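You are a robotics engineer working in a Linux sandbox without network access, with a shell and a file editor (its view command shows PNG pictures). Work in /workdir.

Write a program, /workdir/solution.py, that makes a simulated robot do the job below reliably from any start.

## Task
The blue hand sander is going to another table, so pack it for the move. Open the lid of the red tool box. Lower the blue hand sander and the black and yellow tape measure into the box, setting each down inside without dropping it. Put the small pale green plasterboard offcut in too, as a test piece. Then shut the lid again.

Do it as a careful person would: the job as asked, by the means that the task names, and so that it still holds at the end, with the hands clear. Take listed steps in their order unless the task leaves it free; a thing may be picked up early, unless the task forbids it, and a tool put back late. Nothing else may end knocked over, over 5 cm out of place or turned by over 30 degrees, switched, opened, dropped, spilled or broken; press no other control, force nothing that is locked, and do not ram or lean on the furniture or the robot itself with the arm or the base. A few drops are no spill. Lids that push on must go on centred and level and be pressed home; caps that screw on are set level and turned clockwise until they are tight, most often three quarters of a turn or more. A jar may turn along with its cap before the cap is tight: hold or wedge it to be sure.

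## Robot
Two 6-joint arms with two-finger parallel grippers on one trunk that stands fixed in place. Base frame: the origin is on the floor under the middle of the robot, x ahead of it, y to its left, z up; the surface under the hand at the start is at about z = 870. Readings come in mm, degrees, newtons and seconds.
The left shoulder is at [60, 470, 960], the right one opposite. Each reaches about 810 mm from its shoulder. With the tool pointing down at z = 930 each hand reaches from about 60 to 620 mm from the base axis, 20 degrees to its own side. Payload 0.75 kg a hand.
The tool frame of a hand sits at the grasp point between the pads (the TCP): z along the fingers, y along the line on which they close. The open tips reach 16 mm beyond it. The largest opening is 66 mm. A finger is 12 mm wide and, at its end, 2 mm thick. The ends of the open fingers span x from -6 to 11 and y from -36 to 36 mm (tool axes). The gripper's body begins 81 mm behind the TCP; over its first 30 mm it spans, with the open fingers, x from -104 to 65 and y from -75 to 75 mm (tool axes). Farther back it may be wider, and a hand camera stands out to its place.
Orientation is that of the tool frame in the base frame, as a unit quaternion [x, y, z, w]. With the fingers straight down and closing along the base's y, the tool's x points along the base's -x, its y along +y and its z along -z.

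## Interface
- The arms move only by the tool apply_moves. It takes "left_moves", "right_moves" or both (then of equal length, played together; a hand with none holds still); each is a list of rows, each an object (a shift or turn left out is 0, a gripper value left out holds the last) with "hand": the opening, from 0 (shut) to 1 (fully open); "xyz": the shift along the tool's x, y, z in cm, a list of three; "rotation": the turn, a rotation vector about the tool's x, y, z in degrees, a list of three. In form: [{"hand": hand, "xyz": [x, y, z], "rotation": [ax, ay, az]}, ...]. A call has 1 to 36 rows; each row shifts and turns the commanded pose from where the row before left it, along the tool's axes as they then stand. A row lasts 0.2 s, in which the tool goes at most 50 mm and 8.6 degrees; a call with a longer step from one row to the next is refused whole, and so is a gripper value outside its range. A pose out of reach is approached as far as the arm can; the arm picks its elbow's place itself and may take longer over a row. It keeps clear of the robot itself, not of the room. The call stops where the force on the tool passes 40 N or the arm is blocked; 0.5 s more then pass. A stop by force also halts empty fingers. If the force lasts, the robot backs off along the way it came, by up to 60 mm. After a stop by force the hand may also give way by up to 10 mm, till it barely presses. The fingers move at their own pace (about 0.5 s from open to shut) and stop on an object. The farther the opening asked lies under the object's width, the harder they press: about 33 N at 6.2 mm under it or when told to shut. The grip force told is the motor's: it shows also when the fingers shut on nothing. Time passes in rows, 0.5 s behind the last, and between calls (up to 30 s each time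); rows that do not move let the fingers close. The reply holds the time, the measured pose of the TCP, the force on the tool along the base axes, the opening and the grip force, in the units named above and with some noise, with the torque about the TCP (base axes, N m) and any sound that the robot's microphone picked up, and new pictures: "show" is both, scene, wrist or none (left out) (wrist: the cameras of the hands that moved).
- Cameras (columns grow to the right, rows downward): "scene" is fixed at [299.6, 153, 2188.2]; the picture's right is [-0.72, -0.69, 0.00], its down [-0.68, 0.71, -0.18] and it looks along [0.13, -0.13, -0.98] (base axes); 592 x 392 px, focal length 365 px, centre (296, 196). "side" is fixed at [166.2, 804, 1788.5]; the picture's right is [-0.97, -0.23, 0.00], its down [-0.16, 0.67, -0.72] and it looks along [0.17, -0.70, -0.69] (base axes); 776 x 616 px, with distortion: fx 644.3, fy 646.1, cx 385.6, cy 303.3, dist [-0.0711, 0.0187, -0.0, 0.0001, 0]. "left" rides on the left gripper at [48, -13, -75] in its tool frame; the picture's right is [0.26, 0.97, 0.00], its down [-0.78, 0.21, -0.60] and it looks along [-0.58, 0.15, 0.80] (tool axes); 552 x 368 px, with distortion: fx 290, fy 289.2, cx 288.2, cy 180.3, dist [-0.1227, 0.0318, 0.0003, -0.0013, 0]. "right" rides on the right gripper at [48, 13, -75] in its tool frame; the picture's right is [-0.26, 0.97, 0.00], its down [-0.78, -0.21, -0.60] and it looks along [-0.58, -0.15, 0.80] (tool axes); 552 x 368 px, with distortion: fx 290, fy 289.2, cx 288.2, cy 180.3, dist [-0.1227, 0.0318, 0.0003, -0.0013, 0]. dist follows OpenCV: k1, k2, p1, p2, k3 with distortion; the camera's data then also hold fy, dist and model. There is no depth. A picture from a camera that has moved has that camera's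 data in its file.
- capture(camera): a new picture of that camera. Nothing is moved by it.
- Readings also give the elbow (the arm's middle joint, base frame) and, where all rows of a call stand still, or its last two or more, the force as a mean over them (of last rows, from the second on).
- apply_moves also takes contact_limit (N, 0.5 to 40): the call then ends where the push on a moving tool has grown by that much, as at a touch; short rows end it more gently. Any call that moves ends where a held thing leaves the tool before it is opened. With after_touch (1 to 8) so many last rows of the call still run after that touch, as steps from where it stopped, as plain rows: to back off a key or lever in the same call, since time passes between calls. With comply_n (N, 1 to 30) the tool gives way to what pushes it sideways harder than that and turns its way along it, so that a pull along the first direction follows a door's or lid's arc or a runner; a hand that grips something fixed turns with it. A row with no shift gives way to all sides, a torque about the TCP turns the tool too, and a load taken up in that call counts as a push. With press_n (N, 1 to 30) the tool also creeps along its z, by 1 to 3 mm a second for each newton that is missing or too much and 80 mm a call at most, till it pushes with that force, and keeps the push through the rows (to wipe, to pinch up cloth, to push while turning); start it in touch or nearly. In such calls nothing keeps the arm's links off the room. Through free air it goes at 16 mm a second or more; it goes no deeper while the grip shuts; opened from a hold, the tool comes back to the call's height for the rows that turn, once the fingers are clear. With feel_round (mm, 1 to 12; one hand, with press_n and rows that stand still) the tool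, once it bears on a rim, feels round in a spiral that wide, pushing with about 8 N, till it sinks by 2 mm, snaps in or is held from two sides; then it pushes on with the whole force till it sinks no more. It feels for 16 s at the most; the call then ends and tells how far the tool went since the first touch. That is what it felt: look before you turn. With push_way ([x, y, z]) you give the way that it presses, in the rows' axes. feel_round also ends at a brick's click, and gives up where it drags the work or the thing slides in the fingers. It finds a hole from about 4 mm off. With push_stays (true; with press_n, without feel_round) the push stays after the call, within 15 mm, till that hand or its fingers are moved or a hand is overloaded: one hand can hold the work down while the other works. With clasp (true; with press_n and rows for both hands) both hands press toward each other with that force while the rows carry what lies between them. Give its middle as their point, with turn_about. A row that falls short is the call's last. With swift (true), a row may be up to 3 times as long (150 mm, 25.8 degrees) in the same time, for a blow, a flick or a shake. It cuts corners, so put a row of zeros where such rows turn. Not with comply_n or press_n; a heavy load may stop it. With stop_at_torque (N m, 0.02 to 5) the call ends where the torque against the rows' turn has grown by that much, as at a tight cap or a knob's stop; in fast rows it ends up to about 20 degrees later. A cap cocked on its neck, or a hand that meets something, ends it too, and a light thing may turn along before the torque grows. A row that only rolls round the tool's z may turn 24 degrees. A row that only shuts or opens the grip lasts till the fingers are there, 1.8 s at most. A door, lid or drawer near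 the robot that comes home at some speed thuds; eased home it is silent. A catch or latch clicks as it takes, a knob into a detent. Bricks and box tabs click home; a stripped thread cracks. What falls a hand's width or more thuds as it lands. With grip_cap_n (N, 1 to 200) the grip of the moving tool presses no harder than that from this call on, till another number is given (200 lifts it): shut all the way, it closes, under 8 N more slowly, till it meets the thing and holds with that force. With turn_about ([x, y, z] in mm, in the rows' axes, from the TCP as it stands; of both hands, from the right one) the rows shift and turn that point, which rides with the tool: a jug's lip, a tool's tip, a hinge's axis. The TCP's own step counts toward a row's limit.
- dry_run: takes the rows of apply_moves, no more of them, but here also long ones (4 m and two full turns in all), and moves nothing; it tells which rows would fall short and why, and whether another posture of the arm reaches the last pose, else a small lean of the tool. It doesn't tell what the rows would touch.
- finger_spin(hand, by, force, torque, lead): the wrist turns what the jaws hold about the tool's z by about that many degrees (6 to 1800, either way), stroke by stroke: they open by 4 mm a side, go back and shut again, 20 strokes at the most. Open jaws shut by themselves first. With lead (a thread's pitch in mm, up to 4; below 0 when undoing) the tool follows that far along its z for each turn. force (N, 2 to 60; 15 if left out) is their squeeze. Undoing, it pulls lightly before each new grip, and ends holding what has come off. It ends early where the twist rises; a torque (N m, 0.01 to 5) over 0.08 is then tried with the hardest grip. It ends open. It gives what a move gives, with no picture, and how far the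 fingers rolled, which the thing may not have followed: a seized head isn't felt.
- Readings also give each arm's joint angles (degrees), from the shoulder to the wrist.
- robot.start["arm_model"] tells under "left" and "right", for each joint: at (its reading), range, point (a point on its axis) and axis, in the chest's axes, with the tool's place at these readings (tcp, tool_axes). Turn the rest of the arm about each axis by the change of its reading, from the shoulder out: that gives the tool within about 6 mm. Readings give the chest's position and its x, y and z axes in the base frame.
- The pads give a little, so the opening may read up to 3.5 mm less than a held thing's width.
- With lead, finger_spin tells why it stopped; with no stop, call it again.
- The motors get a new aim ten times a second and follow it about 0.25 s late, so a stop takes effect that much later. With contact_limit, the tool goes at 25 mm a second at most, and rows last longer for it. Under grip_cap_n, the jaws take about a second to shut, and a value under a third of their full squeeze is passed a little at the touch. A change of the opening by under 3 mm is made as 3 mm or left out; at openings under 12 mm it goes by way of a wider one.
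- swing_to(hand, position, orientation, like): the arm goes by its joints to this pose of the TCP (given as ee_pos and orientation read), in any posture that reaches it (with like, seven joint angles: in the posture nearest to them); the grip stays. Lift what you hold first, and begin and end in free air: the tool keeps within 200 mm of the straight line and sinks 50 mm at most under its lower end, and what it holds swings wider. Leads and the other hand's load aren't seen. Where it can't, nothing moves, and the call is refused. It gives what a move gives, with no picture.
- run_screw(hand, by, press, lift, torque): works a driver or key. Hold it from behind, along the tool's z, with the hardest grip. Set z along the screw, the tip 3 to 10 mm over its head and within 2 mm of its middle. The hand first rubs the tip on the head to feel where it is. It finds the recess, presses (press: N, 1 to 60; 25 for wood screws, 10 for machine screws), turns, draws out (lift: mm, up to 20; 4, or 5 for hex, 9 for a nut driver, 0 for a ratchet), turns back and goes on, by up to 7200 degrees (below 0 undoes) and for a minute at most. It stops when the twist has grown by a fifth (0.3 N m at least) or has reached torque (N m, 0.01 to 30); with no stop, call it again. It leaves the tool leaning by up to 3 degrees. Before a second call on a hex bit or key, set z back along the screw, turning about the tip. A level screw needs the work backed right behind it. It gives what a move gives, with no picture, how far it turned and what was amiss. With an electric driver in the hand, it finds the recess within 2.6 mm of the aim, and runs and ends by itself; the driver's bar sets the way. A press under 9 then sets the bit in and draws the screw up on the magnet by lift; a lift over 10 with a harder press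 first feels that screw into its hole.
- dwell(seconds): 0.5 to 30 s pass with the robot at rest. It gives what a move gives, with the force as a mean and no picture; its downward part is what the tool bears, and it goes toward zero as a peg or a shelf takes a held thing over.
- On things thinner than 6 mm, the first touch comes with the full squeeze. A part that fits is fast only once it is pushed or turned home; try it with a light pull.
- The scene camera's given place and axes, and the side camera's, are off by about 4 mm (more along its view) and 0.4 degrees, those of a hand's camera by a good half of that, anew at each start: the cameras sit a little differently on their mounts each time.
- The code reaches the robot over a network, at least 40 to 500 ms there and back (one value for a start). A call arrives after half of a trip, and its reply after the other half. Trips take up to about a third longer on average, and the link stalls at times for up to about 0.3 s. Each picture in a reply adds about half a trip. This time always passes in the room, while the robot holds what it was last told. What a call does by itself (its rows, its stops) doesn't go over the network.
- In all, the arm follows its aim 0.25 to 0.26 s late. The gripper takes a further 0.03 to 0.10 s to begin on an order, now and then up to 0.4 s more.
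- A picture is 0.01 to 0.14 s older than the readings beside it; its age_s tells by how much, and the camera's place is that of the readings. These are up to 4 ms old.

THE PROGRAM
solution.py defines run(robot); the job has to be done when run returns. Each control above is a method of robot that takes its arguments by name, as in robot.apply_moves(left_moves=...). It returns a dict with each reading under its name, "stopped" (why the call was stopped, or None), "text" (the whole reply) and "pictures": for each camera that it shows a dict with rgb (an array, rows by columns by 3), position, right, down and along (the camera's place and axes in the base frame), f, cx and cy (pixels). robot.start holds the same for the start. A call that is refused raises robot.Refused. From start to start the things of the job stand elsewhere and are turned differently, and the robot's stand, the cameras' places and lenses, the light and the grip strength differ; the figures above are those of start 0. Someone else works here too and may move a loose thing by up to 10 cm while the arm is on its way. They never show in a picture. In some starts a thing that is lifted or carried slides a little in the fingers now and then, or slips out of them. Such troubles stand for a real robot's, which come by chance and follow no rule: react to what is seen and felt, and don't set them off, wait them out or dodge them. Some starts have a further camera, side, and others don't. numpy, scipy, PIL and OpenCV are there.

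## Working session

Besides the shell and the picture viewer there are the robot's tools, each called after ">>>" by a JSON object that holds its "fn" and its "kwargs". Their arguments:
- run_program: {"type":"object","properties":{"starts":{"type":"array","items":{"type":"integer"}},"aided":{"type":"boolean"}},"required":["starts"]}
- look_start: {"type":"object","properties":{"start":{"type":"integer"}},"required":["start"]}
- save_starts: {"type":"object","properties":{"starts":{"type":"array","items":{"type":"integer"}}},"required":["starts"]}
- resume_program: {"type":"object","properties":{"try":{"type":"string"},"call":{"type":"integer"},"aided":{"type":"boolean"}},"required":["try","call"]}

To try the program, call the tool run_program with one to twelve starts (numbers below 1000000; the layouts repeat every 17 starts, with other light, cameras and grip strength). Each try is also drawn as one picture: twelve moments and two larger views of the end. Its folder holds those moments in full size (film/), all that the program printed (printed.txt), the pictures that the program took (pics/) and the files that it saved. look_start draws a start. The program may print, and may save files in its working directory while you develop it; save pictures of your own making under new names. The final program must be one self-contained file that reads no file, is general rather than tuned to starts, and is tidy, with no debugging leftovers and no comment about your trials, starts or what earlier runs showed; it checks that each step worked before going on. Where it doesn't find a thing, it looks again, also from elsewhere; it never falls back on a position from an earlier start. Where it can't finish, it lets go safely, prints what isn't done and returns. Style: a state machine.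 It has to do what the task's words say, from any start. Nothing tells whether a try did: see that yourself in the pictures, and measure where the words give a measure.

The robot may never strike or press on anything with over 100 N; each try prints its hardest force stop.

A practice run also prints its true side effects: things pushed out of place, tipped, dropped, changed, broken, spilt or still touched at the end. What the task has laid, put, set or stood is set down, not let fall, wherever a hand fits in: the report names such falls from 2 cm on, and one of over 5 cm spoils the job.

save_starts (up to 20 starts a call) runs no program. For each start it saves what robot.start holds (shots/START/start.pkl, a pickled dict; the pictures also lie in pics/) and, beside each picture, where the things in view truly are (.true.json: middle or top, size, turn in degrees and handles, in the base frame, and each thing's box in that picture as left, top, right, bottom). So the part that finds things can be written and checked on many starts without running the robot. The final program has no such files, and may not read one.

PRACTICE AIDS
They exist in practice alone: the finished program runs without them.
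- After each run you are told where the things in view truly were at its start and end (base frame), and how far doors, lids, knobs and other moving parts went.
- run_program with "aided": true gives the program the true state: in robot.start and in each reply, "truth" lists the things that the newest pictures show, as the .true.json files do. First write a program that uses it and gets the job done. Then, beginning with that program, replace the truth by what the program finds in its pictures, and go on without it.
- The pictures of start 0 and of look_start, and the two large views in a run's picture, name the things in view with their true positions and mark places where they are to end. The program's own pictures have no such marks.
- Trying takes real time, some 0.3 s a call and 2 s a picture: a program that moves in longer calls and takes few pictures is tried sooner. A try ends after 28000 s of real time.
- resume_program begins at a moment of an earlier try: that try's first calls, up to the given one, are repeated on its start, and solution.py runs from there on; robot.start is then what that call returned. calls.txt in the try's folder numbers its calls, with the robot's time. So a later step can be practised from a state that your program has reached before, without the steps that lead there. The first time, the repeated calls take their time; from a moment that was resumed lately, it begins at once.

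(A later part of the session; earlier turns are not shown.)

```bash
cd /workdir && cat src/30_vision.py src/40_things.py
```

```text
# ---------------------------------------------------------------------------- vision

# Each colour measure is higher on the thing than around it, by about the given contrast.
COLOURS = {
    "red": (lambda r, g, b: (r - g - 0.7 * np.maximum(g - b, 0)) / (r + 15), 0.14),
    "dark red": (lambda r, g, b: -np.log(r + 15), 0.10),
    "brick": (lambda r, g, b: (r - g) / (r + 15), 0.07),
    "blue": (lambda r, g, b: (b - r) / (np.maximum(b, r) + 15), 0.25),
    "green": (lambda r, g, b: np.maximum(g - r - np.maximum(b - g, 0), -0.02 * g) / (g + 15), 0.06),
    "not brown": (lambda r, g, b: np.minimum(g - r, 0) / (r + 15), 0.08),
    "yellow": (lambda r, g, b: (g - b - np.maximum(r - 1.35 * g, 0)) / (r + 40), 0.20),
    "black": (lambda r, g, b: -np.log(b + 15), 0.30),
}


class View:
    """One picture with its camera, whose given pose is moved by the correction. doubt tells how
    far off the view may put a thing: along x, y and z, and turned about them."""

    def __init__(self, picture, correction, doubt):
        self.rgb = cv2.GaussianBlur(np.asarray(picture["rgb"], np.float32), (0, 0), 0.7)
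        self.position = position(correction @ shift(picture["position"]))
        self.axes = correction[:3, :3] @ np.column_stack([picture["right"], picture["down"], picture["along"]])
        self.doubt = doubt
        self.focal = np.array([picture["f"], picture.get("fy", picture["f"])], float)
        self.centre = np.array([picture["cx"], picture["cy"]], float)
        self.lens = np.array(picture.get("dist", np.zeros(5)), float)
        self.hidden = np.zeros(self.rgb.shape[:2], np.uint8)
        self.colours = {}

    def colour(self, name):
        if name not in self.colours:
            self.colours[name] = COLOURS[name][0](*cv2.split(self.rgb))
        return self.colours[name]

    def local(self, points):
        return (points - self.position) @ self.axes

    def pixels(self, local):
        x, y = (local[:, :2] / np.maximum(local[:, 2:], 1.0)).T
        k1, k2, p1, p2, k3 = self.lens
        rr = x * x + y * y
        scale = 1 + rr * (k1 + rr * (k2 + rr * k3))
        bent = np.column_stack([x * scale + 2 * p1 * x * y + p2 * (rr + 2 * x * x),
                                y * scale + p1 * (rr + 2 * y * y) + 2 * p2 * x * y])
        return self.centre + self.focal * bent

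    def reach(self, point, distance):
        """How many pixels a distance spans at a point."""
        return min(60, math.ceil(distance * self.focal[0] / length(point - self.position)))

    def on_level(self, pixels, z):
        """Where the rays through these pixels meet the level z."""
        camera = np.array([[self.focal[0], 0, self.centre[0]], [0, self.focal[1], self.centre[1]], [0, 0, 1]])
        flat = cv2.undistortPoints(np.array(pixels, float).reshape(-1, 1, 2), camera, self.lens)[:, 0]
        rays = np.column_stack([flat, np.ones(len(flat))]) @ self.axes.T
        return self.position + rays * ((z - self.position[2]) / np.minimum(rays[:, 2:], -1e-3))

    def shows(self, pixels):
        size = np.array(self.hidden.shape[::-1])
        column, row = np.clip(np.round(pixels), 0, size - 1).astype(int).T
        return np.all((pixels > 1) & (pixels < size - 2), axis=1) & (self.hidden[row, column] == 0)

    def outline(self, points, spacing):
        """Samples on the outline of a convex body, as rows of weights on its points, in two
        slightly offset sets whose difference runs clockwise round the body."""
        local = self.local(points)
        ahead = np.flatnonzero(local[:, 2] > 10 + 0.25 * np.hypot(local[:, 0], local[:, 1]))
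        if len(ahead) < 3:
            return np.zeros((2, 0, len(points)))
        flat = local[ahead, :2] / local[ahead, 2:] * self.focal
        hull = cv2.convexHull(flat.astype(np.float32), returnPoints=False)[:, 0]
        after = np.roll(hull, -1)
        lengths = length(flat[after] - flat[hull]) + 1e-6
        marks = np.arange(spacing / 2, lengths.sum(), spacing)
        edge = np.searchsorted(np.cumsum(lengths), marks)
        share = 1 - (np.cumsum(lengths)[edge] - marks) / lengths[edge]
        first, second = ahead[hull[edge]], ahead[after[edge]]
        share = share * local[first, 2] / (share * local[first, 2] + (1 - share) * local[second, 2])
        weights = np.zeros((2, len(marks), len(points)))
        for layer, t in zip(weights, (share, share + 1e-3)):
            layer[np.arange(len(marks)), first] += 1 - t
            layer[np.arange(len(marks)), second] += t
        return weights

    def hide(self, points, margin):
        samples = self.outline(points, 8)[0]
        if len(samples) > 2:
            polygon = np.round(self.pixels(self.local(samples @ points))).astype(np.int32)
            cv2.fillPoly(self.hidden, [polygon], 1)
            cv2.polylines(self.hidden, [polygon], True, 1, 2 * margin)

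    def edges(self, points, colour, reach, spacing):
        """Seeks, within reach pixels of a body's outline, where the colour drops off outward."""
        here, beside = self.outline(points, spacing)
        pixels = self.pixels(self.local(here @ points))
        along = self.pixels(self.local(beside @ points)) - pixels
        normals = np.column_stack([along[:, 1], -along[:, 0]]) / (np.hypot(*along.T)[:, None] + 1e-12)
        seen = self.shows(pixels)
        here, pixels, normals = here[seen], pixels[seen], normals[seen]
        if not len(here):
            return here, pixels, normals, np.zeros(0)
        width = max(2, reach // 4)
        steps = np.arange(-reach - width, reach + width + 1)
        track = pixels[:, None] + normals[:, None] * steps[:, None]
        profile = cv2.remap(self.colour(colour), track.astype(np.float32), None, cv2.INTER_LINEAR)
        blind = ~self.shows(track.reshape(-1, 2)).reshape(profile.shape)
        kernel = np.r_[np.ones(width), 0, -np.ones(width)][None] / width
        drop = cv2.filter2D(profile, -1, kernel)[:, width:-width] / COLOURS[colour][1]
        drop[cv2.dilate(blind.astype(np.uint8), np.ones((1, 2 * width + 1)))[:, width:-width] > 0] = 0
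        steps = steps[width:-width]
        best = np.argmax(drop * np.exp(-0.7 * (steps / reach) ** 2), axis=1)
        rows = np.arange(len(best))
        for _ in range(2):
            best = np.clip(best, 1, len(steps) - 2)
            best += np.argmax([drop[rows, best + k] for k in (-1, 0, 1)], axis=0) - 1
        best = np.clip(best, 1, len(steps) - 2)
        before, peak, after = (drop[rows, best + k] for k in (-1, 0, 1))
        offset = steps[best] + np.clip((after - before) / (2 * np.maximum(2 * peak - before - after, 1e-6)), -1, 1)
        return here, pixels + normals * offset[:, None], normals, np.clip(peak, 0, 1) ** 2

    def blobs(self, colour, threshold, z):
        """Patches of a colour, each as points on the level z, with its area there."""
        mask = (self.colour(colour) > threshold) & (self.hidden == 0)
        count, labels, stats, _ = cv2.connectedComponentsWithStats(mask.astype(np.uint8))
        for k in range(1, count):
            if stats[k, cv2.CC_STAT_AREA] >= 4:
                points = self.on_level(np.argwhere(labels == k)[:, ::-1], z)
                ray = np.median(points, axis=0) - self.position
                yield points, len(points) * length(ray) ** 3 / abs(ray[2]) / self.focal.prod()


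class Fit:
    """Adjusts the parameters of a model till its outlines lie on the edges in a view.

    model(x) gives a list of (points of a convex body, colour); guess and doubt are the mean and
    the spread of what is known beforehand. quality is the share of the outline that was matched.
    """

    def __init__(self, view, model, guess, doubt, reach, spacing=3.0):
        self.x = guess = np.array(guess, float)
        doubt = np.array(doubt, float)
        self.quality = self.matched = 0.0
        tolerance = max(1.5, spacing / 3)
        reaches = [math.ceil(tolerance + 1)] * 2
        while reaches[0] < reach:
            reaches.insert(0, math.ceil(reaches[0] * 1.5))
        for reach in [reaches[0]] + reaches:
            found = [view.edges(points, colour, reach, spacing) for points, colour in model(self.x)]
            targets, normals, strength = (np.concatenate([f[k] for f in found]) for k in (1, 2, 3))
            if len(targets) < 8:
                self.quality = self.matched = 0.0
                return

            def misses(x):
                points = np.vstack([f[0] @ body for f, (body, _) in zip(found, model(x))])
                return np.sum((view.pixels(view.local(points)) - targets) * normals, axis=1)

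            miss = misses(self.x)
            slopes = np.column_stack([(misses(self.x + 0.01 * e) - miss) / 0.01 for e in np.eye(len(guess))])
            step = np.zeros(len(guess))
            for scale in np.array([1.0, 0.5, 0.3, 0.25]) * reach:
                weights = strength / (1 + ((miss + slopes @ step) / scale) ** 2) ** 2 / (0.4 * reach + 0.6) ** 2
                self.certainty = slopes.T @ (slopes * weights[:, None]) + np.diag(doubt ** -2)
                step = np.linalg.solve(self.certainty, (guess - self.x) / doubt ** 2 - slopes.T @ (weights * miss))
            self.x = self.x + step
            self.matched = float(np.sum(strength / (1 + ((miss + slopes @ step) / tolerance) ** 4)))
            self.quality = self.matched / len(targets)
            self.marks = targets, strength, miss + slopes @ step


# ---------------------------------------------------------------------------- the things

TABLE = 870.0
FIXED_CAMERA_DOUBT = (20, 20, 1, 0.2, 0.2, 15)
HAND_CAMERA_DOUBT = (15, 15, 6, 2.5, 2.5, 10)
LOAD_DOUBT = (12, 12, 8, 5, 5, 4)


def nudged(pose, x):
    return shift(x[:3]) @ turned(pose, spin(x[3:6]))


def on_table(point, yaw):
    return shift([point[0], point[1], TABLE]) @ spin(Z, yaw)


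def in_work_area(point):
    return 200 < point[0] < 900 and abs(point[1]) < 750


def long_heading(points):
    spread = np.cov(points[:, :2].T)
    return math.degrees(math.atan2(2 * spread[0, 1], spread[0, 0] - spread[1, 1])) / 2


class Thing:
    """A thing to pack. Its frame has the origin under its middle, x along it and z up.

    parts are its coloured convex bodies; it is sought as a patch of one colour, given as
    (colour, threshold, middle of the patch, least area, largest area), and may lie at any of the
    yaws to that patch. The fingers close along y, where it is width thick, in one of the grasps.
    """

    def __init__(self, name, blocks, parts, patch, yaws, width, grasps, berth):
        self.name, self.blocks, self.parts, self.patch, self.yaws = name, blocks, parts, patch, yaws
        self.width, self.grasps, self.berth = width, grasps, berth
        self.low, self.high = np.min(blocks, axis=(0, 1)), np.max(blocks, axis=(0, 1))
        self.flat = self.high[2] < 20
        self.pose, self.packed, self.shifts = None, False, 0

    def corners(self):
        """Points all round its foot and along its top."""
        along = np.linspace(self.low[0], self.high[0], 2 + int(self.high[0] / 15))
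        return np.vstack([grid(along, (self.low[1], 0, self.high[1]), (0,)), grid(along, (0,), (self.high[2],))])

    def fit(self, view, seed, distance):
        """The fit that starts from a pose which may be off by the distance."""
        fit = Fit(view, lambda x: [(placed(points, nudged(seed, x)), colour) for points, colour in self.parts],
                  np.zeros(6), view.doubt, view.reach(position(seed), distance), view.reach(position(seed), 3) + 1)
        fit.pose = nudged(seed, fit.x)
        return fit

    def seeds(self, view):
        """Rough poses for each patch of the thing's colour."""
        colour, threshold, middle, least, most = self.patch
        return [on_table(points.mean(axis=0), long_heading(points) + yaw) @ shift([-middle[0], 0, 0])
                for points, area in view.blobs(colour, threshold, TABLE + middle[2])
                if least < area < most and in_work_area(points.mean(axis=0)) for yaw in self.yaws]


def grasps_at(point, beyond, rolls):
    """Tool poses from above, pitched and rolled about a point that lies this far beyond the TCP."""
    roll, pitch, flip = grid(rolls, range(-48, 49, 6), (0, 180)).T
    return shift(point) @ spin(X, roll) @ spin(Y, 180 + pitch) @ spin(Z, flip) @ shift(-beyond * Z)


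def things_to_pack():
    handle = prism(ring(15) + (0, 68), 0, -85, 28.6)
    plate = grid((-86, 85), (-40, 40), (0, 10))
    case = np.vstack([prism(np.vstack([ring(34, 0, 180, 11) + (0, 32), grid((-35, 35), (0, 20))]), 1, -14.5, 14.5),
                      prism(ring(26, count=13) + (0, 32), 1, -17, 17)])
    slab = grid((-35, 35), (-25, 25), (0, 12))
    return [
        Thing("hand sander", [((-86, -40, 0), (86, 40, 11)), ((-86, -15, 0), (58, 15, 83))],
              [(handle, "blue"), (plate, "brick")],
              ("blue", 0.2, (-28, 0, 70), 1000, 9000), (0, 180), 30, grasps_at((-10, 0, 68), -3, range(-30, 31, 10)),
              (-35, 85)),
        Thing("tape measure", [((-36, -17, 0), (36, 17, 45)), ((-26, -17, 0), (26, 17, 67))],
              [(case, "black")],
              ("yellow", 0.28, (0, 0, 45), 30, 4000), (0, 45, 90, 135), 33, grasps_at((0, 0, 41), 6, (0,)), (40, -25)),
        Thing("plasterboard offcut", [((-35, -25, 0), (35, 25, 12))],
              [(slab[1::2], "green"), (slab, "not brown")],
              ("green", 0.04, (0, 0, 14), 1000, 6000), (0, 60, 120), 50, grasps_at((0, 0, 3), 13, (0,)), None)]


class Box:
    """The tool box. Its frame has the origin under its middle, x towards the hinge and z up.
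    The lid's frame lies in the hinge and has the same axes while the lid is shut."""

    HINGE = shift([107, 0, 124])
    RIM, FLOOR, OPEN = 123, 5, 105
    BODY = np.vstack([prism(rounded_rectangle((0, 0), (96.5, 193.5), 16), 2, 0),
                      prism(rounded_rectangle((0, 0), (105, 198), 16), 2, RIM)])
    LID = np.vstack([prism(rounded_rectangle((-107, 0), (104.5 - inset, 198.5 - inset), max(16 - inset, 1)), 2, z)
                     for inset, z in ((0, 0), (0, 39.5), (5, 51.5), (17, 56.5))])
    PATCHES = [grid((-171, -43), (99 * sign, 179 * sign), (56.5,)) for sign in (1, -1)]

    def __init__(self, pose, angle):
        self.pose, self.angle = pose, angle

    def lid(self, angle=None):
        return self.pose @ self.HINGE @ spin(Y, self.angle if angle is None else angle)

    def covers(self, point):
        return bool(np.all(np.abs(position(inverse(self.pose) @ shift(point))[:2]) < (100, 195)))

    def fit(self, view, distance, angle_doubt):
        """The fit that starts from this box, which may be off by the distance."""
        top_shows = position(inverse(self.lid()) @ shift(view.position))[2] > 90

        def moved(x):
            return Box(nudged(self.pose, x), self.angle + x[6])

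        def model(x):
            box = moved(x)
            lid = box.lid()
            return ([(placed(self.LID, lid), "red")]
                    + [(placed(patch, lid), "dark red") for patch in self.PATCHES if top_shows]
                    + ([(placed(self.BODY, box.pose), "black")] if self.angle > 60 else []))

        middle = position(self.pose @ shift(150 * Z))
        fit = Fit(view, model, np.zeros(7), view.doubt + (angle_doubt,), view.reach(middle, distance), 5)
        fit.box = moved(fit.x)
        return fit

    @classmethod
    def fits(cls, view, angles):
        """The fits that start from each large red patch, with the lid at each of the angles."""
        for angle in angles:
            middle = position(cls(np.eye(4), angle).lid() @ shift([-107, 0, 35]))
            for points, area in view.blobs("red", 0.36, TABLE + middle[2]):
                if area > 12000 and in_work_area(points.mean(axis=0)):
                    corners = cv2.boxPoints(cv2.minAreaRect(points[:, :2].astype(np.float32)))
                    side = max(np.diff(corners[:3], axis=0), key=length)
                    seed = on_table(corners.mean(axis=0), heading(side) % 180 - 90) @ shift([-middle[0], 0, 0])
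                    yield cls(seed, angle).fit(view, 35, 4)
```

```bash
cd /workdir && cat src/50_room.py src/60_arm.py
```

```text
# ---------------------------------------------------------------------------- planning

LOOK = shift([18, 0, -70])
SAFE_MARGIN, FAIR_MARGIN, LEAST_MARGIN = 20.0, 13.0, 5.0
ENTRY_HEIGHT, LIFT_HEIGHT, RELEASE_PLAY, DRAG_GAP = 160, 70, 18, 33
FINGER_BALLS = np.array([(2, 1, 11, 5), (2, 3, -2, 7), (-5, 7, -22, 9), (11, 7, -22, 9),
                         (-13, 11, -45, 11), (20, 11, -45, 11), (-13, 11, -68, 11), (20, 11, -68, 11)], float)
BODY_BALLS = np.vstack([grid((-12, 12), range(-62, 63, 31), (-94,), (13,)), grid((51,), (-13, 13), (-80,), (16,)),
                        [(40, 0, -102, 14), (-80, 0, -122, 29), (-48, 0, -135, 26)],
                        grid((0,), (0,), (-125, -165, -205), (38,))])


class Room:
    """What an arm has to keep clear of, as blocks given by a pose and two opposite corners."""

    def __init__(self, box, blocks):
        lid = box.lid()
        walls = [(box.pose @ spin(Z, yaw + turn) @ shift(inside * X) @ spin(Y, lean), (0, -half, 0), (9, half, Box.RIM))
                 for yaw, inside, lean, half in ((0, 92, 3.7, 200), (90, 189, 2.3, 108)) for turn in (0, 180)]
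        blocks = blocks + walls + [(lid, (-214, -199, 0), (0, 199, 57)), (lid, (-120, -80, 57), (-94, 80, 87)),
                                   (lid, (-222, -148, -25), (-208, 148, 20))]
        self.box = box
        self.blocks = [(inverse(pose), np.add(low, high) / 2, np.subtract(high, low) / 2) for pose, low, high in blocks]

    def distance(self, points):
        nearest = np.full(points.shape[:-1], np.inf)
        for into_block, middle, half in self.blocks:
            outside = np.abs(placed(points, into_block) - middle) - half
            nearest = np.minimum(nearest, length(np.maximum(outside, 0)) + np.minimum(outside.max(axis=-1), 0))
        return nearest

    def clearance(self, shoulder, tools, gap, load=None, floor=None):
        """For each tool pose, the least distance of hand, forearm and load (points in the tool
        frame) from the blocks. The body is to clear the table, or everything the given floor."""
        fingers = np.vstack([(FINGER_BALLS + (0, gap / 2, 0, 0)) * (1, sign, 1, 1) for sign in (1, -1)])
        balls = np.vstack([BODY_BALLS, fingers])
        wrist = wrist_of(tools)[..., None, :]
        elbow = position(elbow_of(shoulder, joints_of(shoulder, tools)))[..., None, :]
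        forearm = wrist + (elbow - wrist) * np.linspace(0.2, 1, 5)[:, None]
        points = [forearm, placed(balls[:, :3], tools)] + ([] if load is None else [placed(load, tools)])
        points = np.concatenate(points, axis=-2)
        radii = np.zeros(points.shape[-2])
        radii[:5 + len(balls)] = np.r_[[36] * 5, balls[:, 3]]
        height = points[..., 2] - radii
        height = height[..., :5 + len(BODY_BALLS)] - TABLE if floor is None else height - floor
        return np.minimum((self.distance(points) - radii).min(axis=-1), height.min(axis=-1))

    def margin(self, shoulder, tools, gap, load=None):
        """The clearance, or something far below zero where a pose is out of reach."""
        return self.clearance(shoulder, tools, gap, load) - 1000 * (slack(shoulder, tools) < 0)


def raised(shoulder, tool, heights):
    """The tool at each of the heights above its pose, leaned where the reach calls for it."""
    return np.stack([leaned(shoulder, shift(height * Z) @ tool) for height in heights])


def way_in(shoulder, tool):
    return raised(shoulder, tool, range(ENTRY_HEIGHT, 0, -20))


def way_out(shoulder, tool):
    return raised(shoulder, tool @ shift(-35 * Z), range(0, ENTRY_HEIGHT - 30, 20))


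def comfort(margin, least=LEAST_MARGIN):
    """Rates a margin: each millimetre counts most while there are few, and none once it is ample."""
    return np.where(margin < least, -np.inf, -(SAFE_MARGIN + 8 - np.clip(margin, 0, SAFE_MARGIN + 8)) ** 2 / 12)


def ease(shoulder, tools):
    """Rates postures: upright, well within reach, and with the wrist near its middle."""
    tilt = np.degrees(np.arccos(np.clip(-tools[..., 2, 2], -1, 1)))
    roll = joints_of(shoulder, tools)[..., 5]
    return 0.3 * np.minimum(slack(shoulder, tools), 20) - tilt ** 2 / 250 - np.abs(roll) / 60


def rate_grasps(shoulder, room, thing):
    tools = thing.pose @ thing.grasps
    way = np.stack([tools, tools @ shift(-35 * Z), tools @ LOOK, *raised(shoulder, tools, (35, LIFT_HEIGHT))])
    return comfort(room.margin(shoulder, way, OPEN_GAP).min(axis=0)) + ease(shoulder, tools)


def spots_in_box(room, thing):
    """Poses on the box's floor with their ratings, which fall with the distance from its berth."""
    x, y, yaw = grid(range(-45, 46, 10), range(-145, 146, 10), range(0, 360, 15)).T
    spots = room.box.pose @ shift(np.column_stack([x, y, x * 0 + Box.FLOOR])) @ spin(Z, yaw)
    free = room.distance(placed(thing.corners(), spots)).min(axis=-1)
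    return spots, comfort(free + 8) - (0 if thing.berth is None else 0.8 * np.hypot(x - thing.berth[0], y - thing.berth[1]))


def spots_on_table(room, thing, side):
    """Poses beside the box with their ratings, which grow with the space around them."""
    x, y, yaw = grid(range(380, 501, 30), range(280, 581, 30), range(0, 360, 30)).T
    spots = shift(np.column_stack([x, y * side, x * 0 + TABLE])) @ spin(Z, yaw)
    free = room.distance(placed(thing.corners(), spots)).min(axis=-1)
    gone = length(position(spots) - position(thing.pose))
    return spots, np.where((free > 40) & (gone > 40), 0.2 * np.minimum(free, 130), -np.inf)


def best_placing(shoulder, room, thing, grasps, grasp_ratings, spots, spot_ratings, least):
    """The best pair of a grasp and a spot to put the thing down on with the least margin, or None."""
    ratings = spot_ratings[:, None] + grasp_ratings
    spot, grasp = np.nonzero(np.isfinite(ratings))
    tools = spots[spot] @ grasps[grasp]
    ratings = np.where(slack(shoulder, tools) >= 0, ratings[spot, grasp] + ease(shoulder, tools), -np.inf)
    best, best_rating = None, -np.inf
    for batch in np.array_split(np.argsort(-ratings), 1 + len(ratings) // 200):
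        if not len(batch) or ratings[batch[0]] <= best_rating:
            break
        margin = room.margin(shoulder, tools[batch], thing.width + RELEASE_PLAY)
        hopeful = ratings[batch] + comfort(margin, least) > best_rating
        batch, margin = batch[hopeful], margin[hopeful]
        if len(batch):
            load = placed(thing.corners(), inverse(grasps[grasp[batch]]))
            entering = room.margin(shoulder, way_in(shoulder, tools[batch]), thing.width, load)
            leaving = room.margin(shoulder, way_out(shoulder, tools[batch]), thing.width + RELEASE_PLAY)
            rating = ratings[batch] + comfort(np.vstack([margin, entering, leaving]).min(axis=0), least)
            if rating.max() > best_rating:
                choice, best_rating = batch[np.argmax(rating)], rating.max()
                best = grasps[grasp[choice]], spots[spot[choice]]
    return best


def best_drag(shoulder, room, thing):
    """Where to hook the fingertips behind a flat thing (in its frame) and how to pull, or None."""
    middle = position(thing.pose)
    way, tilt, far = grid(heading(shoulder - middle) + np.arange(-45, 46, 15), range(0, 51, 5), range(40, 141, 20)).T
    along = shift(middle) @ spin(Z, way)
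    extent = np.abs((inverse(thing.pose) @ along)[:, :2, 0]) @ thing.high[:2]
    behind = extent + 5 + thing.high[2] * np.tan(np.radians(tilt / 1.5 + 25))
    tools = along @ shift(3 * Z - behind[:, None] * X) @ spin(Y, 180 + tilt) @ spin(Z, 180) @ shift(-13 * Z)
    pulls = along[:, :3, 0] * far[:, None]
    slides = [shift(pulls * share) for share in np.linspace(0, 1, 5)]
    path = [slide @ tools for slide in slides] + [*raised(shoulder, tools, (40,)), look_pose(middle, tools)]
    margin = np.minimum(room.margin(shoulder, np.stack(path), DRAG_GAP).min(axis=0),
                        room.distance(placed(thing.corners(), np.stack(slides[2:]) @ thing.pose)).min(axis=(0, 2)))
    still_far = np.maximum(length((middle + pulls - shoulder)[:, :2]) - 530, 0)
    ratings = comfort(margin) + ease(shoulder, tools) - 0.3 * still_far - 0.02 * np.abs(far - 70)
    best = np.argmax(ratings)
    return (inverse(thing.pose) @ tools[best], pulls[best]) if np.isfinite(ratings[best]) else None


def look_pose(point, tool):
    """The tool, turned as it is, where its camera has a good view of a point."""
    return shift(point - position(tool)) @ tool @ shift(-15 * Z) @ LOOK


def overview(shoulder, point, distance):
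    """The steepest pose within easy reach from which the hand's camera faces a point."""
    seen_at = np.array([48, 0, -75]) + distance * unit([-0.47, 0, 0.88])
    tools = (shift(point) @ spin(Z, heading(point - shoulder)) @ spin(Y, 180 - np.arange(0, 60, 2))) @ shift(-seen_at)
    return tools[np.argmax(np.minimum(slack(shoulder, tools), 12))]


def free_way(shoulder, room, start, goal, gap, load):
    """Tool poses along the shortest way by the joints, over a few raised points, that keeps clear."""
    def detours(tool):
        here = position(tool)
        height, pull = grid(TABLE + np.array([130, 210, 290, 370]), (0, 70, 140, 210)).T
        moves = np.outer(pull, unit((shoulder - here) * (1, 1, 0))) + np.outer(np.maximum(height - here[2], 0), Z)
        points = leaned(shoulder, shift(np.unique(moves, axis=0)) @ tool)
        return [[]] + [[point] for point in points[slack(shoulder, points) >= 0]]

    def effort(joints):
        return np.abs(np.diff(joints, axis=0) * (1.5, 1.5, 1, 0.7, 0.7, 0.6)).max(axis=1)

    def cost(way):
        height = 0 if load is None else position(way)[:, 2].max()
        return effort(joints_of(shoulder, way)).sum() + 3 * len(way) + 0.4 * height

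    ways = [np.array([start, *first, *second, goal]) for first in detours(start) for second in detours(goal)]
    best, least_lack = None, 8.0
    for way in sorted(ways, key=cost):
        joints = joints_of(shoulder, way)
        steps = [np.linspace(a, b, int(far / 4) + 2)[1:] for a, b, far in zip(joints, joints[1:], effort(joints))]
        tools = tool_of(shoulder, np.vstack([joints[:1], *steps]))
        clearance = room.clearance(shoulder, tools, gap, load, TABLE + 45)
        gone = np.r_[0, np.cumsum(length(np.diff(position(tools), axis=0)))]
        wanted = np.minimum(clearance[0] + 0.15 * gone, clearance[-1] + 0.15 * (gone[-1] - gone))
        lack = np.max(np.minimum(wanted - 3, SAFE_MARGIN + 10) - clearance)
        if lack < least_lack:
            best, least_lack = tools[1:], lack
        if lack <= 0:
            break
    return best


# ---------------------------------------------------------------------------- driving an arm


class Setback(Exception):
    """A step did not go as planned."""


def usual_trailing(lean):
    """By how much each joint trails its command while its angle falls, and while it grows."""
    return np.array([[-0.2, -1.1 - 0.024 * lean, -0.4, -0.3, -0.4, -0.3],
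                     [0.1, 0.5 - 0.007 * lean, 0.4, 0.4, 0.3, 0.2]])


class Arm:
    """One arm. Its readings are off by errors of the wrist joints and of the shoulder's place,
    which it learns from a look at the box. Its commands lead each joint by what friction and sag
    take away; that depends on whether the joint's angle is growing."""

    def __init__(self, robot, side):
        self.robot, self.side = robot, side
        self.sign = 1 if side == "left" else -1
        self.shoulder, self.joint_errors = SHOULDERS[side], np.zeros(6)
        self.calibrated = False
        self.read(robot.start)
        self.forget_goal()
        self.home = self.goal

    def read(self, reply):
        self.reading = shift(reply[f"{self.side}_ee_pos"])
        self.reading[:3, :3] = Rotation.from_quat(reply[f"{self.side}_orientation"]).as_matrix()
        self.gap = reply[f"{self.side}_finger_gap"]
        self.upward_force = reply[f"{self.side}_wrist_force"][2]
        self.report = reply.get("text", "")

    def forget_goal(self):
        self.command, self.goal = self.reading, self.pose()
        self.growing, self.more_trailing = np.full(6, 0.5), np.zeros((2, 6))

    def pose(self):
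        return tool_of(self.shoulder, joints_of(SHOULDERS[self.side], self.reading) + self.joint_errors)

    def above(self, pose):
        return position(self.pose())[2] - position(pose)[2]

    def links(self):
        """The corners of the hand and the arm, as a few convex bodies."""
        tool = self.pose()
        joints = self.shoulder, position(elbow_of(self.shoulder, joints_of(self.shoulder, tool))), wrist_of(tool)
        cube = grid((-45, 45), (-45, 45), (-45, 45))
        hand = grid((-104, 65), (-40, 40), (-200, -75)), grid((-25, 25), (-75, 75), (-105, 0))
        return [np.vstack([cube + a, cube + b]) for a, b in zip(joints, joints[1:])] + [placed(part, tool) for part in hand]

    def calibrate(self, true_pose):
        """Takes the hand's true pose at the present reading."""
        self.shoulder = SHOULDERS[self.side] + wrist_of(true_pose) - wrist_of(self.reading)
        self.joint_errors = joints_of(self.shoulder, true_pose) - joints_of(SHOULDERS[self.side], self.reading)
        self.goal, self.calibrated = true_pose, True

    def send(self, rows, **options):
        reply = self.robot.apply_moves(**{f"{self.side}_moves": rows}, **options)
        self.read(reply)
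        if reply["stopped"] or "out of reach" in self.report:
            self.forget_goal()
            raise Setback(f"the {self.side} arm stopped short ({reply['stopped'] or 'out of reach'})")

    def joints_for(self, goal):
        return joints_of(self.shoulder, leaned(self.shoulder, goal, FULL_REACH))

    def joint_misses(self):
        return self.joints_for(self.goal) - joints_of(self.shoulder, self.pose())

    def push(self, *goals, step=20.0):
        """Goes straight from goal to goal, by at most step millimetres a row."""
        way = [self.goal]
        for goal in goals:
            way.extend(between(way[-1], goal, step, step / 4.5))
        postures = self.joints_for(np.array(way)) - self.joint_errors
        rows = []
        for last, joints in zip(postures, postures[1:]):
            self.growing = np.clip(self.growing + 2 * (joints - last), 0, 1)
            falling, growing = usual_trailing(joints[1]) + self.more_trailing
            aim = tool_of(SHOULDERS[self.side], joints + falling + self.growing * (growing - falling))
            for part in between(self.command, aim, 45, 8):
                change = inverse(self.command) @ part
                rows.append({"xyz": (position(change) / 10).tolist(), "rotation": rotation(change).tolist()})
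                self.command = part
        self.goal = way[-1]
        for first in range(0, len(rows), 36):
            self.send(rows[first:first + 36])

    def move(self, *goals, step=20.0):
        """Like push, but with nothing in the way, so that the next move can make up for the miss."""
        self.push(*goals, step=step)
        shares = np.array([1 - self.growing, self.growing])
        self.more_trailing = np.clip(self.more_trailing + 0.9 * shares * self.joint_misses(), -3, 3)

    def settle(self, within=2.5):
        """Brings the hand to its goal."""
        for _ in range(4):
            miss = inverse(self.goal) @ self.pose()
            if length(position(miss)) < within and length(rotation(miss)) < 2:
                return
            misses = self.joint_misses()
            self.growing = np.where(np.abs(misses) > 0.25, misses > 0, self.growing)
            self.move(self.goal)

    def relax(self):
        """Stops pressing on what the hand touches."""
        self.goal = self.pose()
        self.push(self.goal)

    def blocked(self):
        """Whether something has held the hand up on its way down."""
        return self.above(self.goal) > 6 and self.upward_force > 12

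    def land(self, goal, spare=14.0):
        """Comes down to a goal, and on in small steps till the hand or its load rests on something.
        Tells how far above the goal that was."""
        self.push(shift(spare * Z) @ goal, step=8)
        heights = [np.inf] * 3
        for _ in range(20):
            heights.append(self.above(goal))
            lag = position(self.reading)[2] - position(self.command)[2]
            felt = heights[-3] - heights[-1] < 3 and self.upward_force > 11
            stalled = heights[-4] - heights[-1] < 2.5 and lag > 5
            if felt or stalled or lag > 18:
                self.relax()
                return heights[-1]
            self.push(shift(-3 * Z) @ self.goal)
        raise Setback(f"the {self.side} hand found nothing to rest on")

    def wait(self):
        self.send([{}, {}])

    def grip(self, gap, force=200):
        self.send([{"hand": float(np.clip(gap / OPEN_GAP, 0, 1))}, {}], grip_cap_n=force)

    def view(self, doubt=HAND_CAMERA_DOUBT):
        picture = self.robot.capture(camera=self.side)["pictures"][self.side]
        view = View(picture, self.pose() @ inverse(self.reading), doubt)
        for sign in (1, -1):
            view.hide(placed(finger(self.gap, sign, range(0, 80, 15)), self.pose()), 12)
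        return view
```

```bash
cd /workdir && sed -n 1,310p src/70_job.py
```

```text
# ---------------------------------------------------------------------------- the job

HANDOVER_ANGLE, PINCH_ANGLE, NEARLY_OPEN = 21.0, 52.0, 101.0
HANDLE_GAP, LID_GAP, LID_PINCH, ENTRY_DROP = 56.0, 50.0, 7.0, 34.0
MOST_SETBACKS, MOST_STEPS = 12, 120


def handle_grips(sign):
    """Ways to hold the carrying handle from one side, in the lid's frame."""
    return np.array([turned(aimed((-110, 38 * sign, 74), (0, -sign * math.sin(tilt), -math.cos(tilt)), sign * X),
                            spin(Y, -roll)) for tilt in np.radians((30, 40, 50)) for roll in (8, 16)])


def under_lid(box, sign, angle, drop=16.0):
    """A level hand astride the lid's side wall, with one finger this far under its front edge."""
    edge = position(box.lid(angle) @ shift([-211, 196 * sign, 0]))
    return shift(edge - position(box.pose)) @ box.pose @ aimed((25, 0, -drop), X, Y)


def astride_open_lid(box, sign):
    wall = position(box.lid(Box.OPEN) @ shift([-178, 196 * sign, 10]))
    return shift(wall - position(box.pose)) @ box.pose @ aimed((0, 0, 0), X, Y)


def lid_angle(box, hold, pose):
    """The lid's angle when the hand that has this hold on it, in the lid's frame, is at the pose."""
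    (x0, _, z0), (x, _, z) = position(hold), position(inverse(box.lid(0)) @ pose)
    return math.degrees(math.atan2(z, -x) - math.atan2(z0, -x0))


def steps(start, end, step):
    return np.linspace(start, end, int(abs(end - start) / step) + 2)[1:]


class Job:
    """The state machine. Each state does one step, checks it and returns the next state."""

    def __init__(self, robot):
        self.robot = robot
        self.arms = [Arm(robot, side) for side in SHOULDERS]
        self.things = things_to_pack()
        self.box, self.clutter = None, []
        self.lifter = self.helper = self.handle_grip = self.handle_hold = self.held_box = None
        self.lid_holders = set()
        self.arm = self.thing = self.grasp = self.spot = self.pull = None
        self.into_box = self.holding = False

    def run(self):
        state, setbacks = self.survey, 0
        for _ in range(MOST_STEPS):
            try:
                state = state()
            except (Setback, self.robot.Refused) as setback:
                print(f"{state.__name__}: {setback}")
                state, setbacks = self.recover, setbacks + 1
            if state is None:
                return
            if setbacks > MOST_SETBACKS:
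                break
        self.give_up()

    # ------------------------------------------------------------------ looking

    def fixed_view(self, camera="scene"):
        view = View(self.robot.capture(camera=camera)["pictures"][camera], np.eye(4), FIXED_CAMERA_DOUBT)
        for arm in self.arms:
            for link in arm.links():
                view.hide(link, 1)
        return view

    def views(self):
        """Ever more views: the fixed cameras, and then the hands from above the table."""
        yield from (self.fixed_view(camera) for camera in ("scene", "side") if camera in self.robot.start["pictures"])
        for x, y in ((380, 400), (380, 180), (330, 580)):
            for arm in self.arms:
                if self.box or y > 300:
                    spot = shift([x, y * arm.sign, TABLE + 300]) @ spin(Y, 150)
                    self.travel(arm, leaned(arm.shoulder, spot))
                    yield arm.view()
            yield self.fixed_view()

    def find_box(self, view, angles=(0, Box.OPEN)):
        fits = [self.box.fit(view, 15, 6)] if self.box else []
        if not fits or fits[0].quality < 0.7:
            fits += Box.fits(view, angles)
        best = max((fit for fit in fits if fit.quality > 0.45), key=lambda fit: fit.matched, default=None)
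        if best is None:
            return False
        box = best.box
        for rest in (0, Box.OPEN):
            if abs(box.angle - rest) < 6:
                box = Box(Box(box.pose, rest).fit(view, 8, 0.01).box.pose, rest)
        pose = on_table(position(box.pose), heading(box.pose[:3, 0]))
        for thing in self.things:
            if thing.packed:
                thing.pose = pose @ inverse(self.box.pose) @ thing.pose
        self.box = Box(pose, box.angle)
        return True

    def confirm_box(self):
        """Makes sure that the box is still where it was while an arm came near."""
        before = self.box
        if not self.find_box(self.fixed_view(), (before.angle,)):
            raise Setback("the box is not to be seen")
        if length(placed(Box.BODY, self.box.pose) - placed(Box.BODY, before.pose)).max() > 20:
            raise Setback("the box has moved")

    def find_thing(self, thing, view):
        seeds = thing.seeds(view)
        best = max((thing.fit(view, seed, 25) for seed in seeds), key=lambda fit: fit.quality, default=None)
        if best and best.quality > 0.55 and not self.box.covers(position(best.pose)):
            thing.pose, thing.packed = on_table(position(best.pose), heading(best.pose[:3, 0])), False
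            return True
        inside = [seed for seed in seeds if self.box.angle > 60 and self.box.covers(position(seed))]
        if inside and not thing.packed:
            thing.pose, thing.packed = best.pose if best.quality > 0.4 else inside[0], True
        return thing.packed

    def find_clutter(self, view):
        """Notes other large red things, which stand tall."""
        self.clutter = []
        for points, area in view.blobs("red", 0.5, TABLE + 100):
            middle, size, yaw = cv2.minAreaRect(points[:, :2].astype(np.float32))
            pose = on_table(middle, yaw)
            if area > 5000 and middle[1] < 0 and length(position(pose) - position(self.box.pose)) > 300:
                self.clutter.append((pose, (-size[0] / 2, -size[1] / 2, 0), (size[0] / 2, size[1] / 2, 160)))

    def view_of_lid(self, arm):
        self.travel(arm, overview(arm.shoulder, position(self.box.lid() @ shift([-107, 95 * arm.sign, 57])), 285))
        return arm.view()

    def box_as_seen(self, arm):
        """The box, shifted so that the lid's handle is where this hand sees it."""
        view = self.view_of_lid(arm)
        fit = max((Box(self.box.pose, self.box.angle + more).fit(view, 20, 3) for more in (-4, 0, 4)),
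                  key=lambda fit: fit.matched)
        seen, expected = (position(box.lid(fit.box.angle) @ self.handle_grip) for box in (fit.box, self.box))
        if fit.quality < 0.35 or length(seen - expected) > 30:
            raise Setback("the lid is not where it was expected")
        return Box(shift(seen - expected) @ self.box.pose, fit.box.angle)

    def sight(self, arm, thing):
        """Corrects the thing's pose by the hand's camera; tells how far it was off."""
        view = arm.view()
        fit = max((thing.fit(view, thing.pose, distance) for distance in (8, 20)), key=lambda fit: fit.quality)
        if fit.quality < 0.5:
            raise Setback(f"the {thing.name} is not where it was expected")
        middle = shift(thing.high[2] * 0.7 * Z)
        pose = shift(position(fit.pose @ middle)) @ spin(Z, heading(fit.pose[:3, 0])) @ inverse(middle)
        off = max(length(position(pose) - position(thing.pose)), length(rotation(inverse(pose) @ thing.pose)))
        thing.pose = pose
        return off

    def load_has_slid(self):
        """Looks at the thing in the hand, and corrects the grasp if it lies well off it."""
        view, expected = self.arm.view(LOAD_DOUBT), self.arm.pose() @ inverse(self.grasp)
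        fit = max((self.thing.fit(view, expected, distance) for distance in (6, 15)), key=lambda fit: fit.quality)
        slide = position(inverse(expected) @ fit.pose) * (1, 0, 1)
        if fit.quality < 0.6 or length(slide) < 8:
            return False
        self.grasp = shift(-slide) @ self.grasp
        return True

    # ------------------------------------------------------------------ planning

    def room(self, arm, without=None, angle=None):
        blocks = self.clutter + [(other.pose(), (-104, -75, -240), (65, 75, 16)) for other in self.arms if other is not arm]
        for thing in self.things:
            if thing is not without and thing.pose is not None:
                blocks += [(thing.pose, low, high) for low, high in thing.blocks]
        return Room(Box(self.box.pose, self.box.angle if angle is None else angle), blocks)

    def travel(self, arm, goal):
        """Takes the hand, with what it holds, to a pose by a free way."""
        loaded = self.holding and arm is self.arm
        load = placed(self.thing.corners(), inverse(self.grasp)) if loaded else None
        way = [goal]
        if self.box:
            way = free_way(arm.shoulder, self.room(arm, self.thing if loaded else None), arm.goal, goal, arm.gap, load)
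        if way is None:
            raise Setback(f"the {arm.side} arm has no free way")
        arm.more_trailing = np.zeros((2, 6))
        arm.move(*way, step=20 if loaded else 30)

    def park(self):
        for arm in self.arms:
            if length(position(arm.goal) - position(arm.home)) > 30:
                self.travel(arm, arm.home)

    def nearest_arm(self, thing):
        return min(self.arms, key=lambda arm: length(arm.shoulder - position(thing.pose)))

    def plan_placing(self, thing, into_box, grasp=None):
        """A grasp (if none is given) and a spot in the box or beside it, or None."""
        arm = self.nearest_arm(thing) if grasp is None else self.arm
        room, open_room = self.room(arm, thing), self.room(arm, thing, Box.OPEN)
        if into_box:
            room, spots = open_room, spots_in_box(open_room, thing)
        else:
            spots = spots_on_table(open_room, thing, arm.sign)
        grasps = (thing.grasps, rate_grasps(arm.shoulder, room, thing)) if grasp is None else (grasp[None], [0.0])
        least = FAIR_MARGIN if grasp is None and thing.shifts < 2 else LEAST_MARGIN
        return best_placing(arm.shoulder, room, thing, *grasps, *spots, least)

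    def first_awkward(self, things):
        """Rehearses the packing; gives the first thing that can't go straight into the box."""
        poses = [thing.pose for thing in things]
        awkward = None
        for thing in things:
            plan = self.plan_placing(thing, True)
            if plan is None:
                awkward = thing
                break
            thing.pose = plan[1]
        for thing, pose in zip(things, poses):
            thing.pose = pose
        return awkward

    def choose_move(self, thing, into_box):
        self.arm, self.thing, self.into_box, self.pull = self.nearest_arm(thing), thing, into_box, None
        self.grasp, self.spot = self.plan_placing(thing, into_box) or (None, None)
        if self.grasp is None and thing.flat and not into_box:
            self.grasp, self.pull = best_drag(self.arm.shoulder, self.room(self.arm, thing), thing) or (None, None)
        return self.grasp is not None

    def choose_lid_hands(self):
        def room_to_move(choice):
            arm, grip = choice
            tools = self.box.lid(np.array([0, HANDOVER_ANGLE + 3])) @ grip
            bend = joints_of(arm.shoulder, tools)[:, 2].min()
            return min(slack(arm.shoulder, tools).min(), 20) + min(bend, 55) + 5 * (arm.side == "right")

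        choices = [(arm, grip) for arm in self.arms for grip in handle_grips(arm.sign)]
        self.lifter, self.handle_grip = max(choices, key=room_to_move)
        self.helper = next(arm for arm in self.arms if arm is not self.lifter)

    # ------------------------------------------------------------------ states: finding out

    def survey(self):
        """Finds the box and the things."""
        self.park()
        box_found, missing = False, list(self.things)
        for view in self.views():
            if not box_found and self.find_box(view):
                box_found = True
                self.find_clutter(view)
            if box_found:
                missing = [thing for thing in missing if not self.find_thing(thing, view)]
                if not missing:
                    return self.decide if all(arm.calibrated for arm in self.arms) else self.calibrate
        raise Setback("not found: " + (", ".join(thing.name for thing in missing) if box_found else "the box"))

    def calibrate(self):
        """Each hand looks at the lid, to learn where it truly is."""
        for arm in self.arms:
            view, pose = self.view_of_lid(arm), arm.pose()
            seeds = [pose @ spin(Z, twist) @ inverse(pose) @ self.box.pose for twist in (-8, 0, 8)]
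            fit = max((Box(seed, self.box.angle).fit(view, 30, 0.01) for seed in seeds), key=lambda fit: fit.matched)
            true_pose = self.box.pose @ inverse(fit.box.pose) @ pose
            if fit.quality < 0.55 or length(position(true_pose) - position(pose)) > 35:
                raise Setback(f"the {arm.side} hand does not see the lid where it should be")
            arm.calibrate(true_pose)
            self.park()
        return self.decide

    def decide(self):
        """Chooses the next step of the job."""
        waiting = [thing for thing in self.things if not thing.packed]
        lid_open = self.box.angle > 85
        self.choose_lid_hands()
        if not waiting:
            return self.take_open_lid if lid_open else self.finish
        if lid_open and self.choose_move(waiting[0], True):
            return self.approach
        awkward = waiting[0] if lid_open else self.first_awkward(waiting)
        if awkward is None:
            return self.raise_lid
        neighbours = [thing for thing in waiting if self.nearest_arm(thing) is self.nearest_arm(awkward)]
        for thing in sorted(neighbours, key=lambda thing: thing is not awkward):
            if self.choose_move(thing, False):
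                return self.approach
        return self.take_open_lid if lid_open else self.raise_lid

    # ------------------------------------------------------------------ states: the lid

    def take_handle(self):
        arm = self.lifter
        self.held_box = self.box_as_seen(arm)
        grip = self.held_box.lid() @ self.handle_grip
        self.travel(arm, grip @ shift(-80 * Z))
        arm.grip(HANDLE_GAP)
        arm.move(grip @ shift(-50 * Z))
        arm.move(grip @ shift(-25 * Z), step=10)
        arm.settle(4)
        arm.push(grip, step=10)
        arm.grip(0)
        if not 16 < arm.gap < 32:
            raise Setback("the hand missed the lid's handle")
        self.lid_holders.add(arm)
        arm.goal = arm.pose()
        self.handle_hold = inverse(self.held_box.lid()) @ arm.goal

    def swing_handle(self, angle, move):
        """Swings the hand on the handle about the hinge; tells how far the lid truly went."""
        arm, box, hold = self.lifter, self.held_box, self.handle_hold
        before = box.angle
        try:
            move(*box.lid(steps(lid_angle(box, hold, arm.goal), angle, 2)) @ hold, step=8)
        except Setback as setback:
            print(f"{setback}; at long reach the joints' friction alone can cause that")
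```

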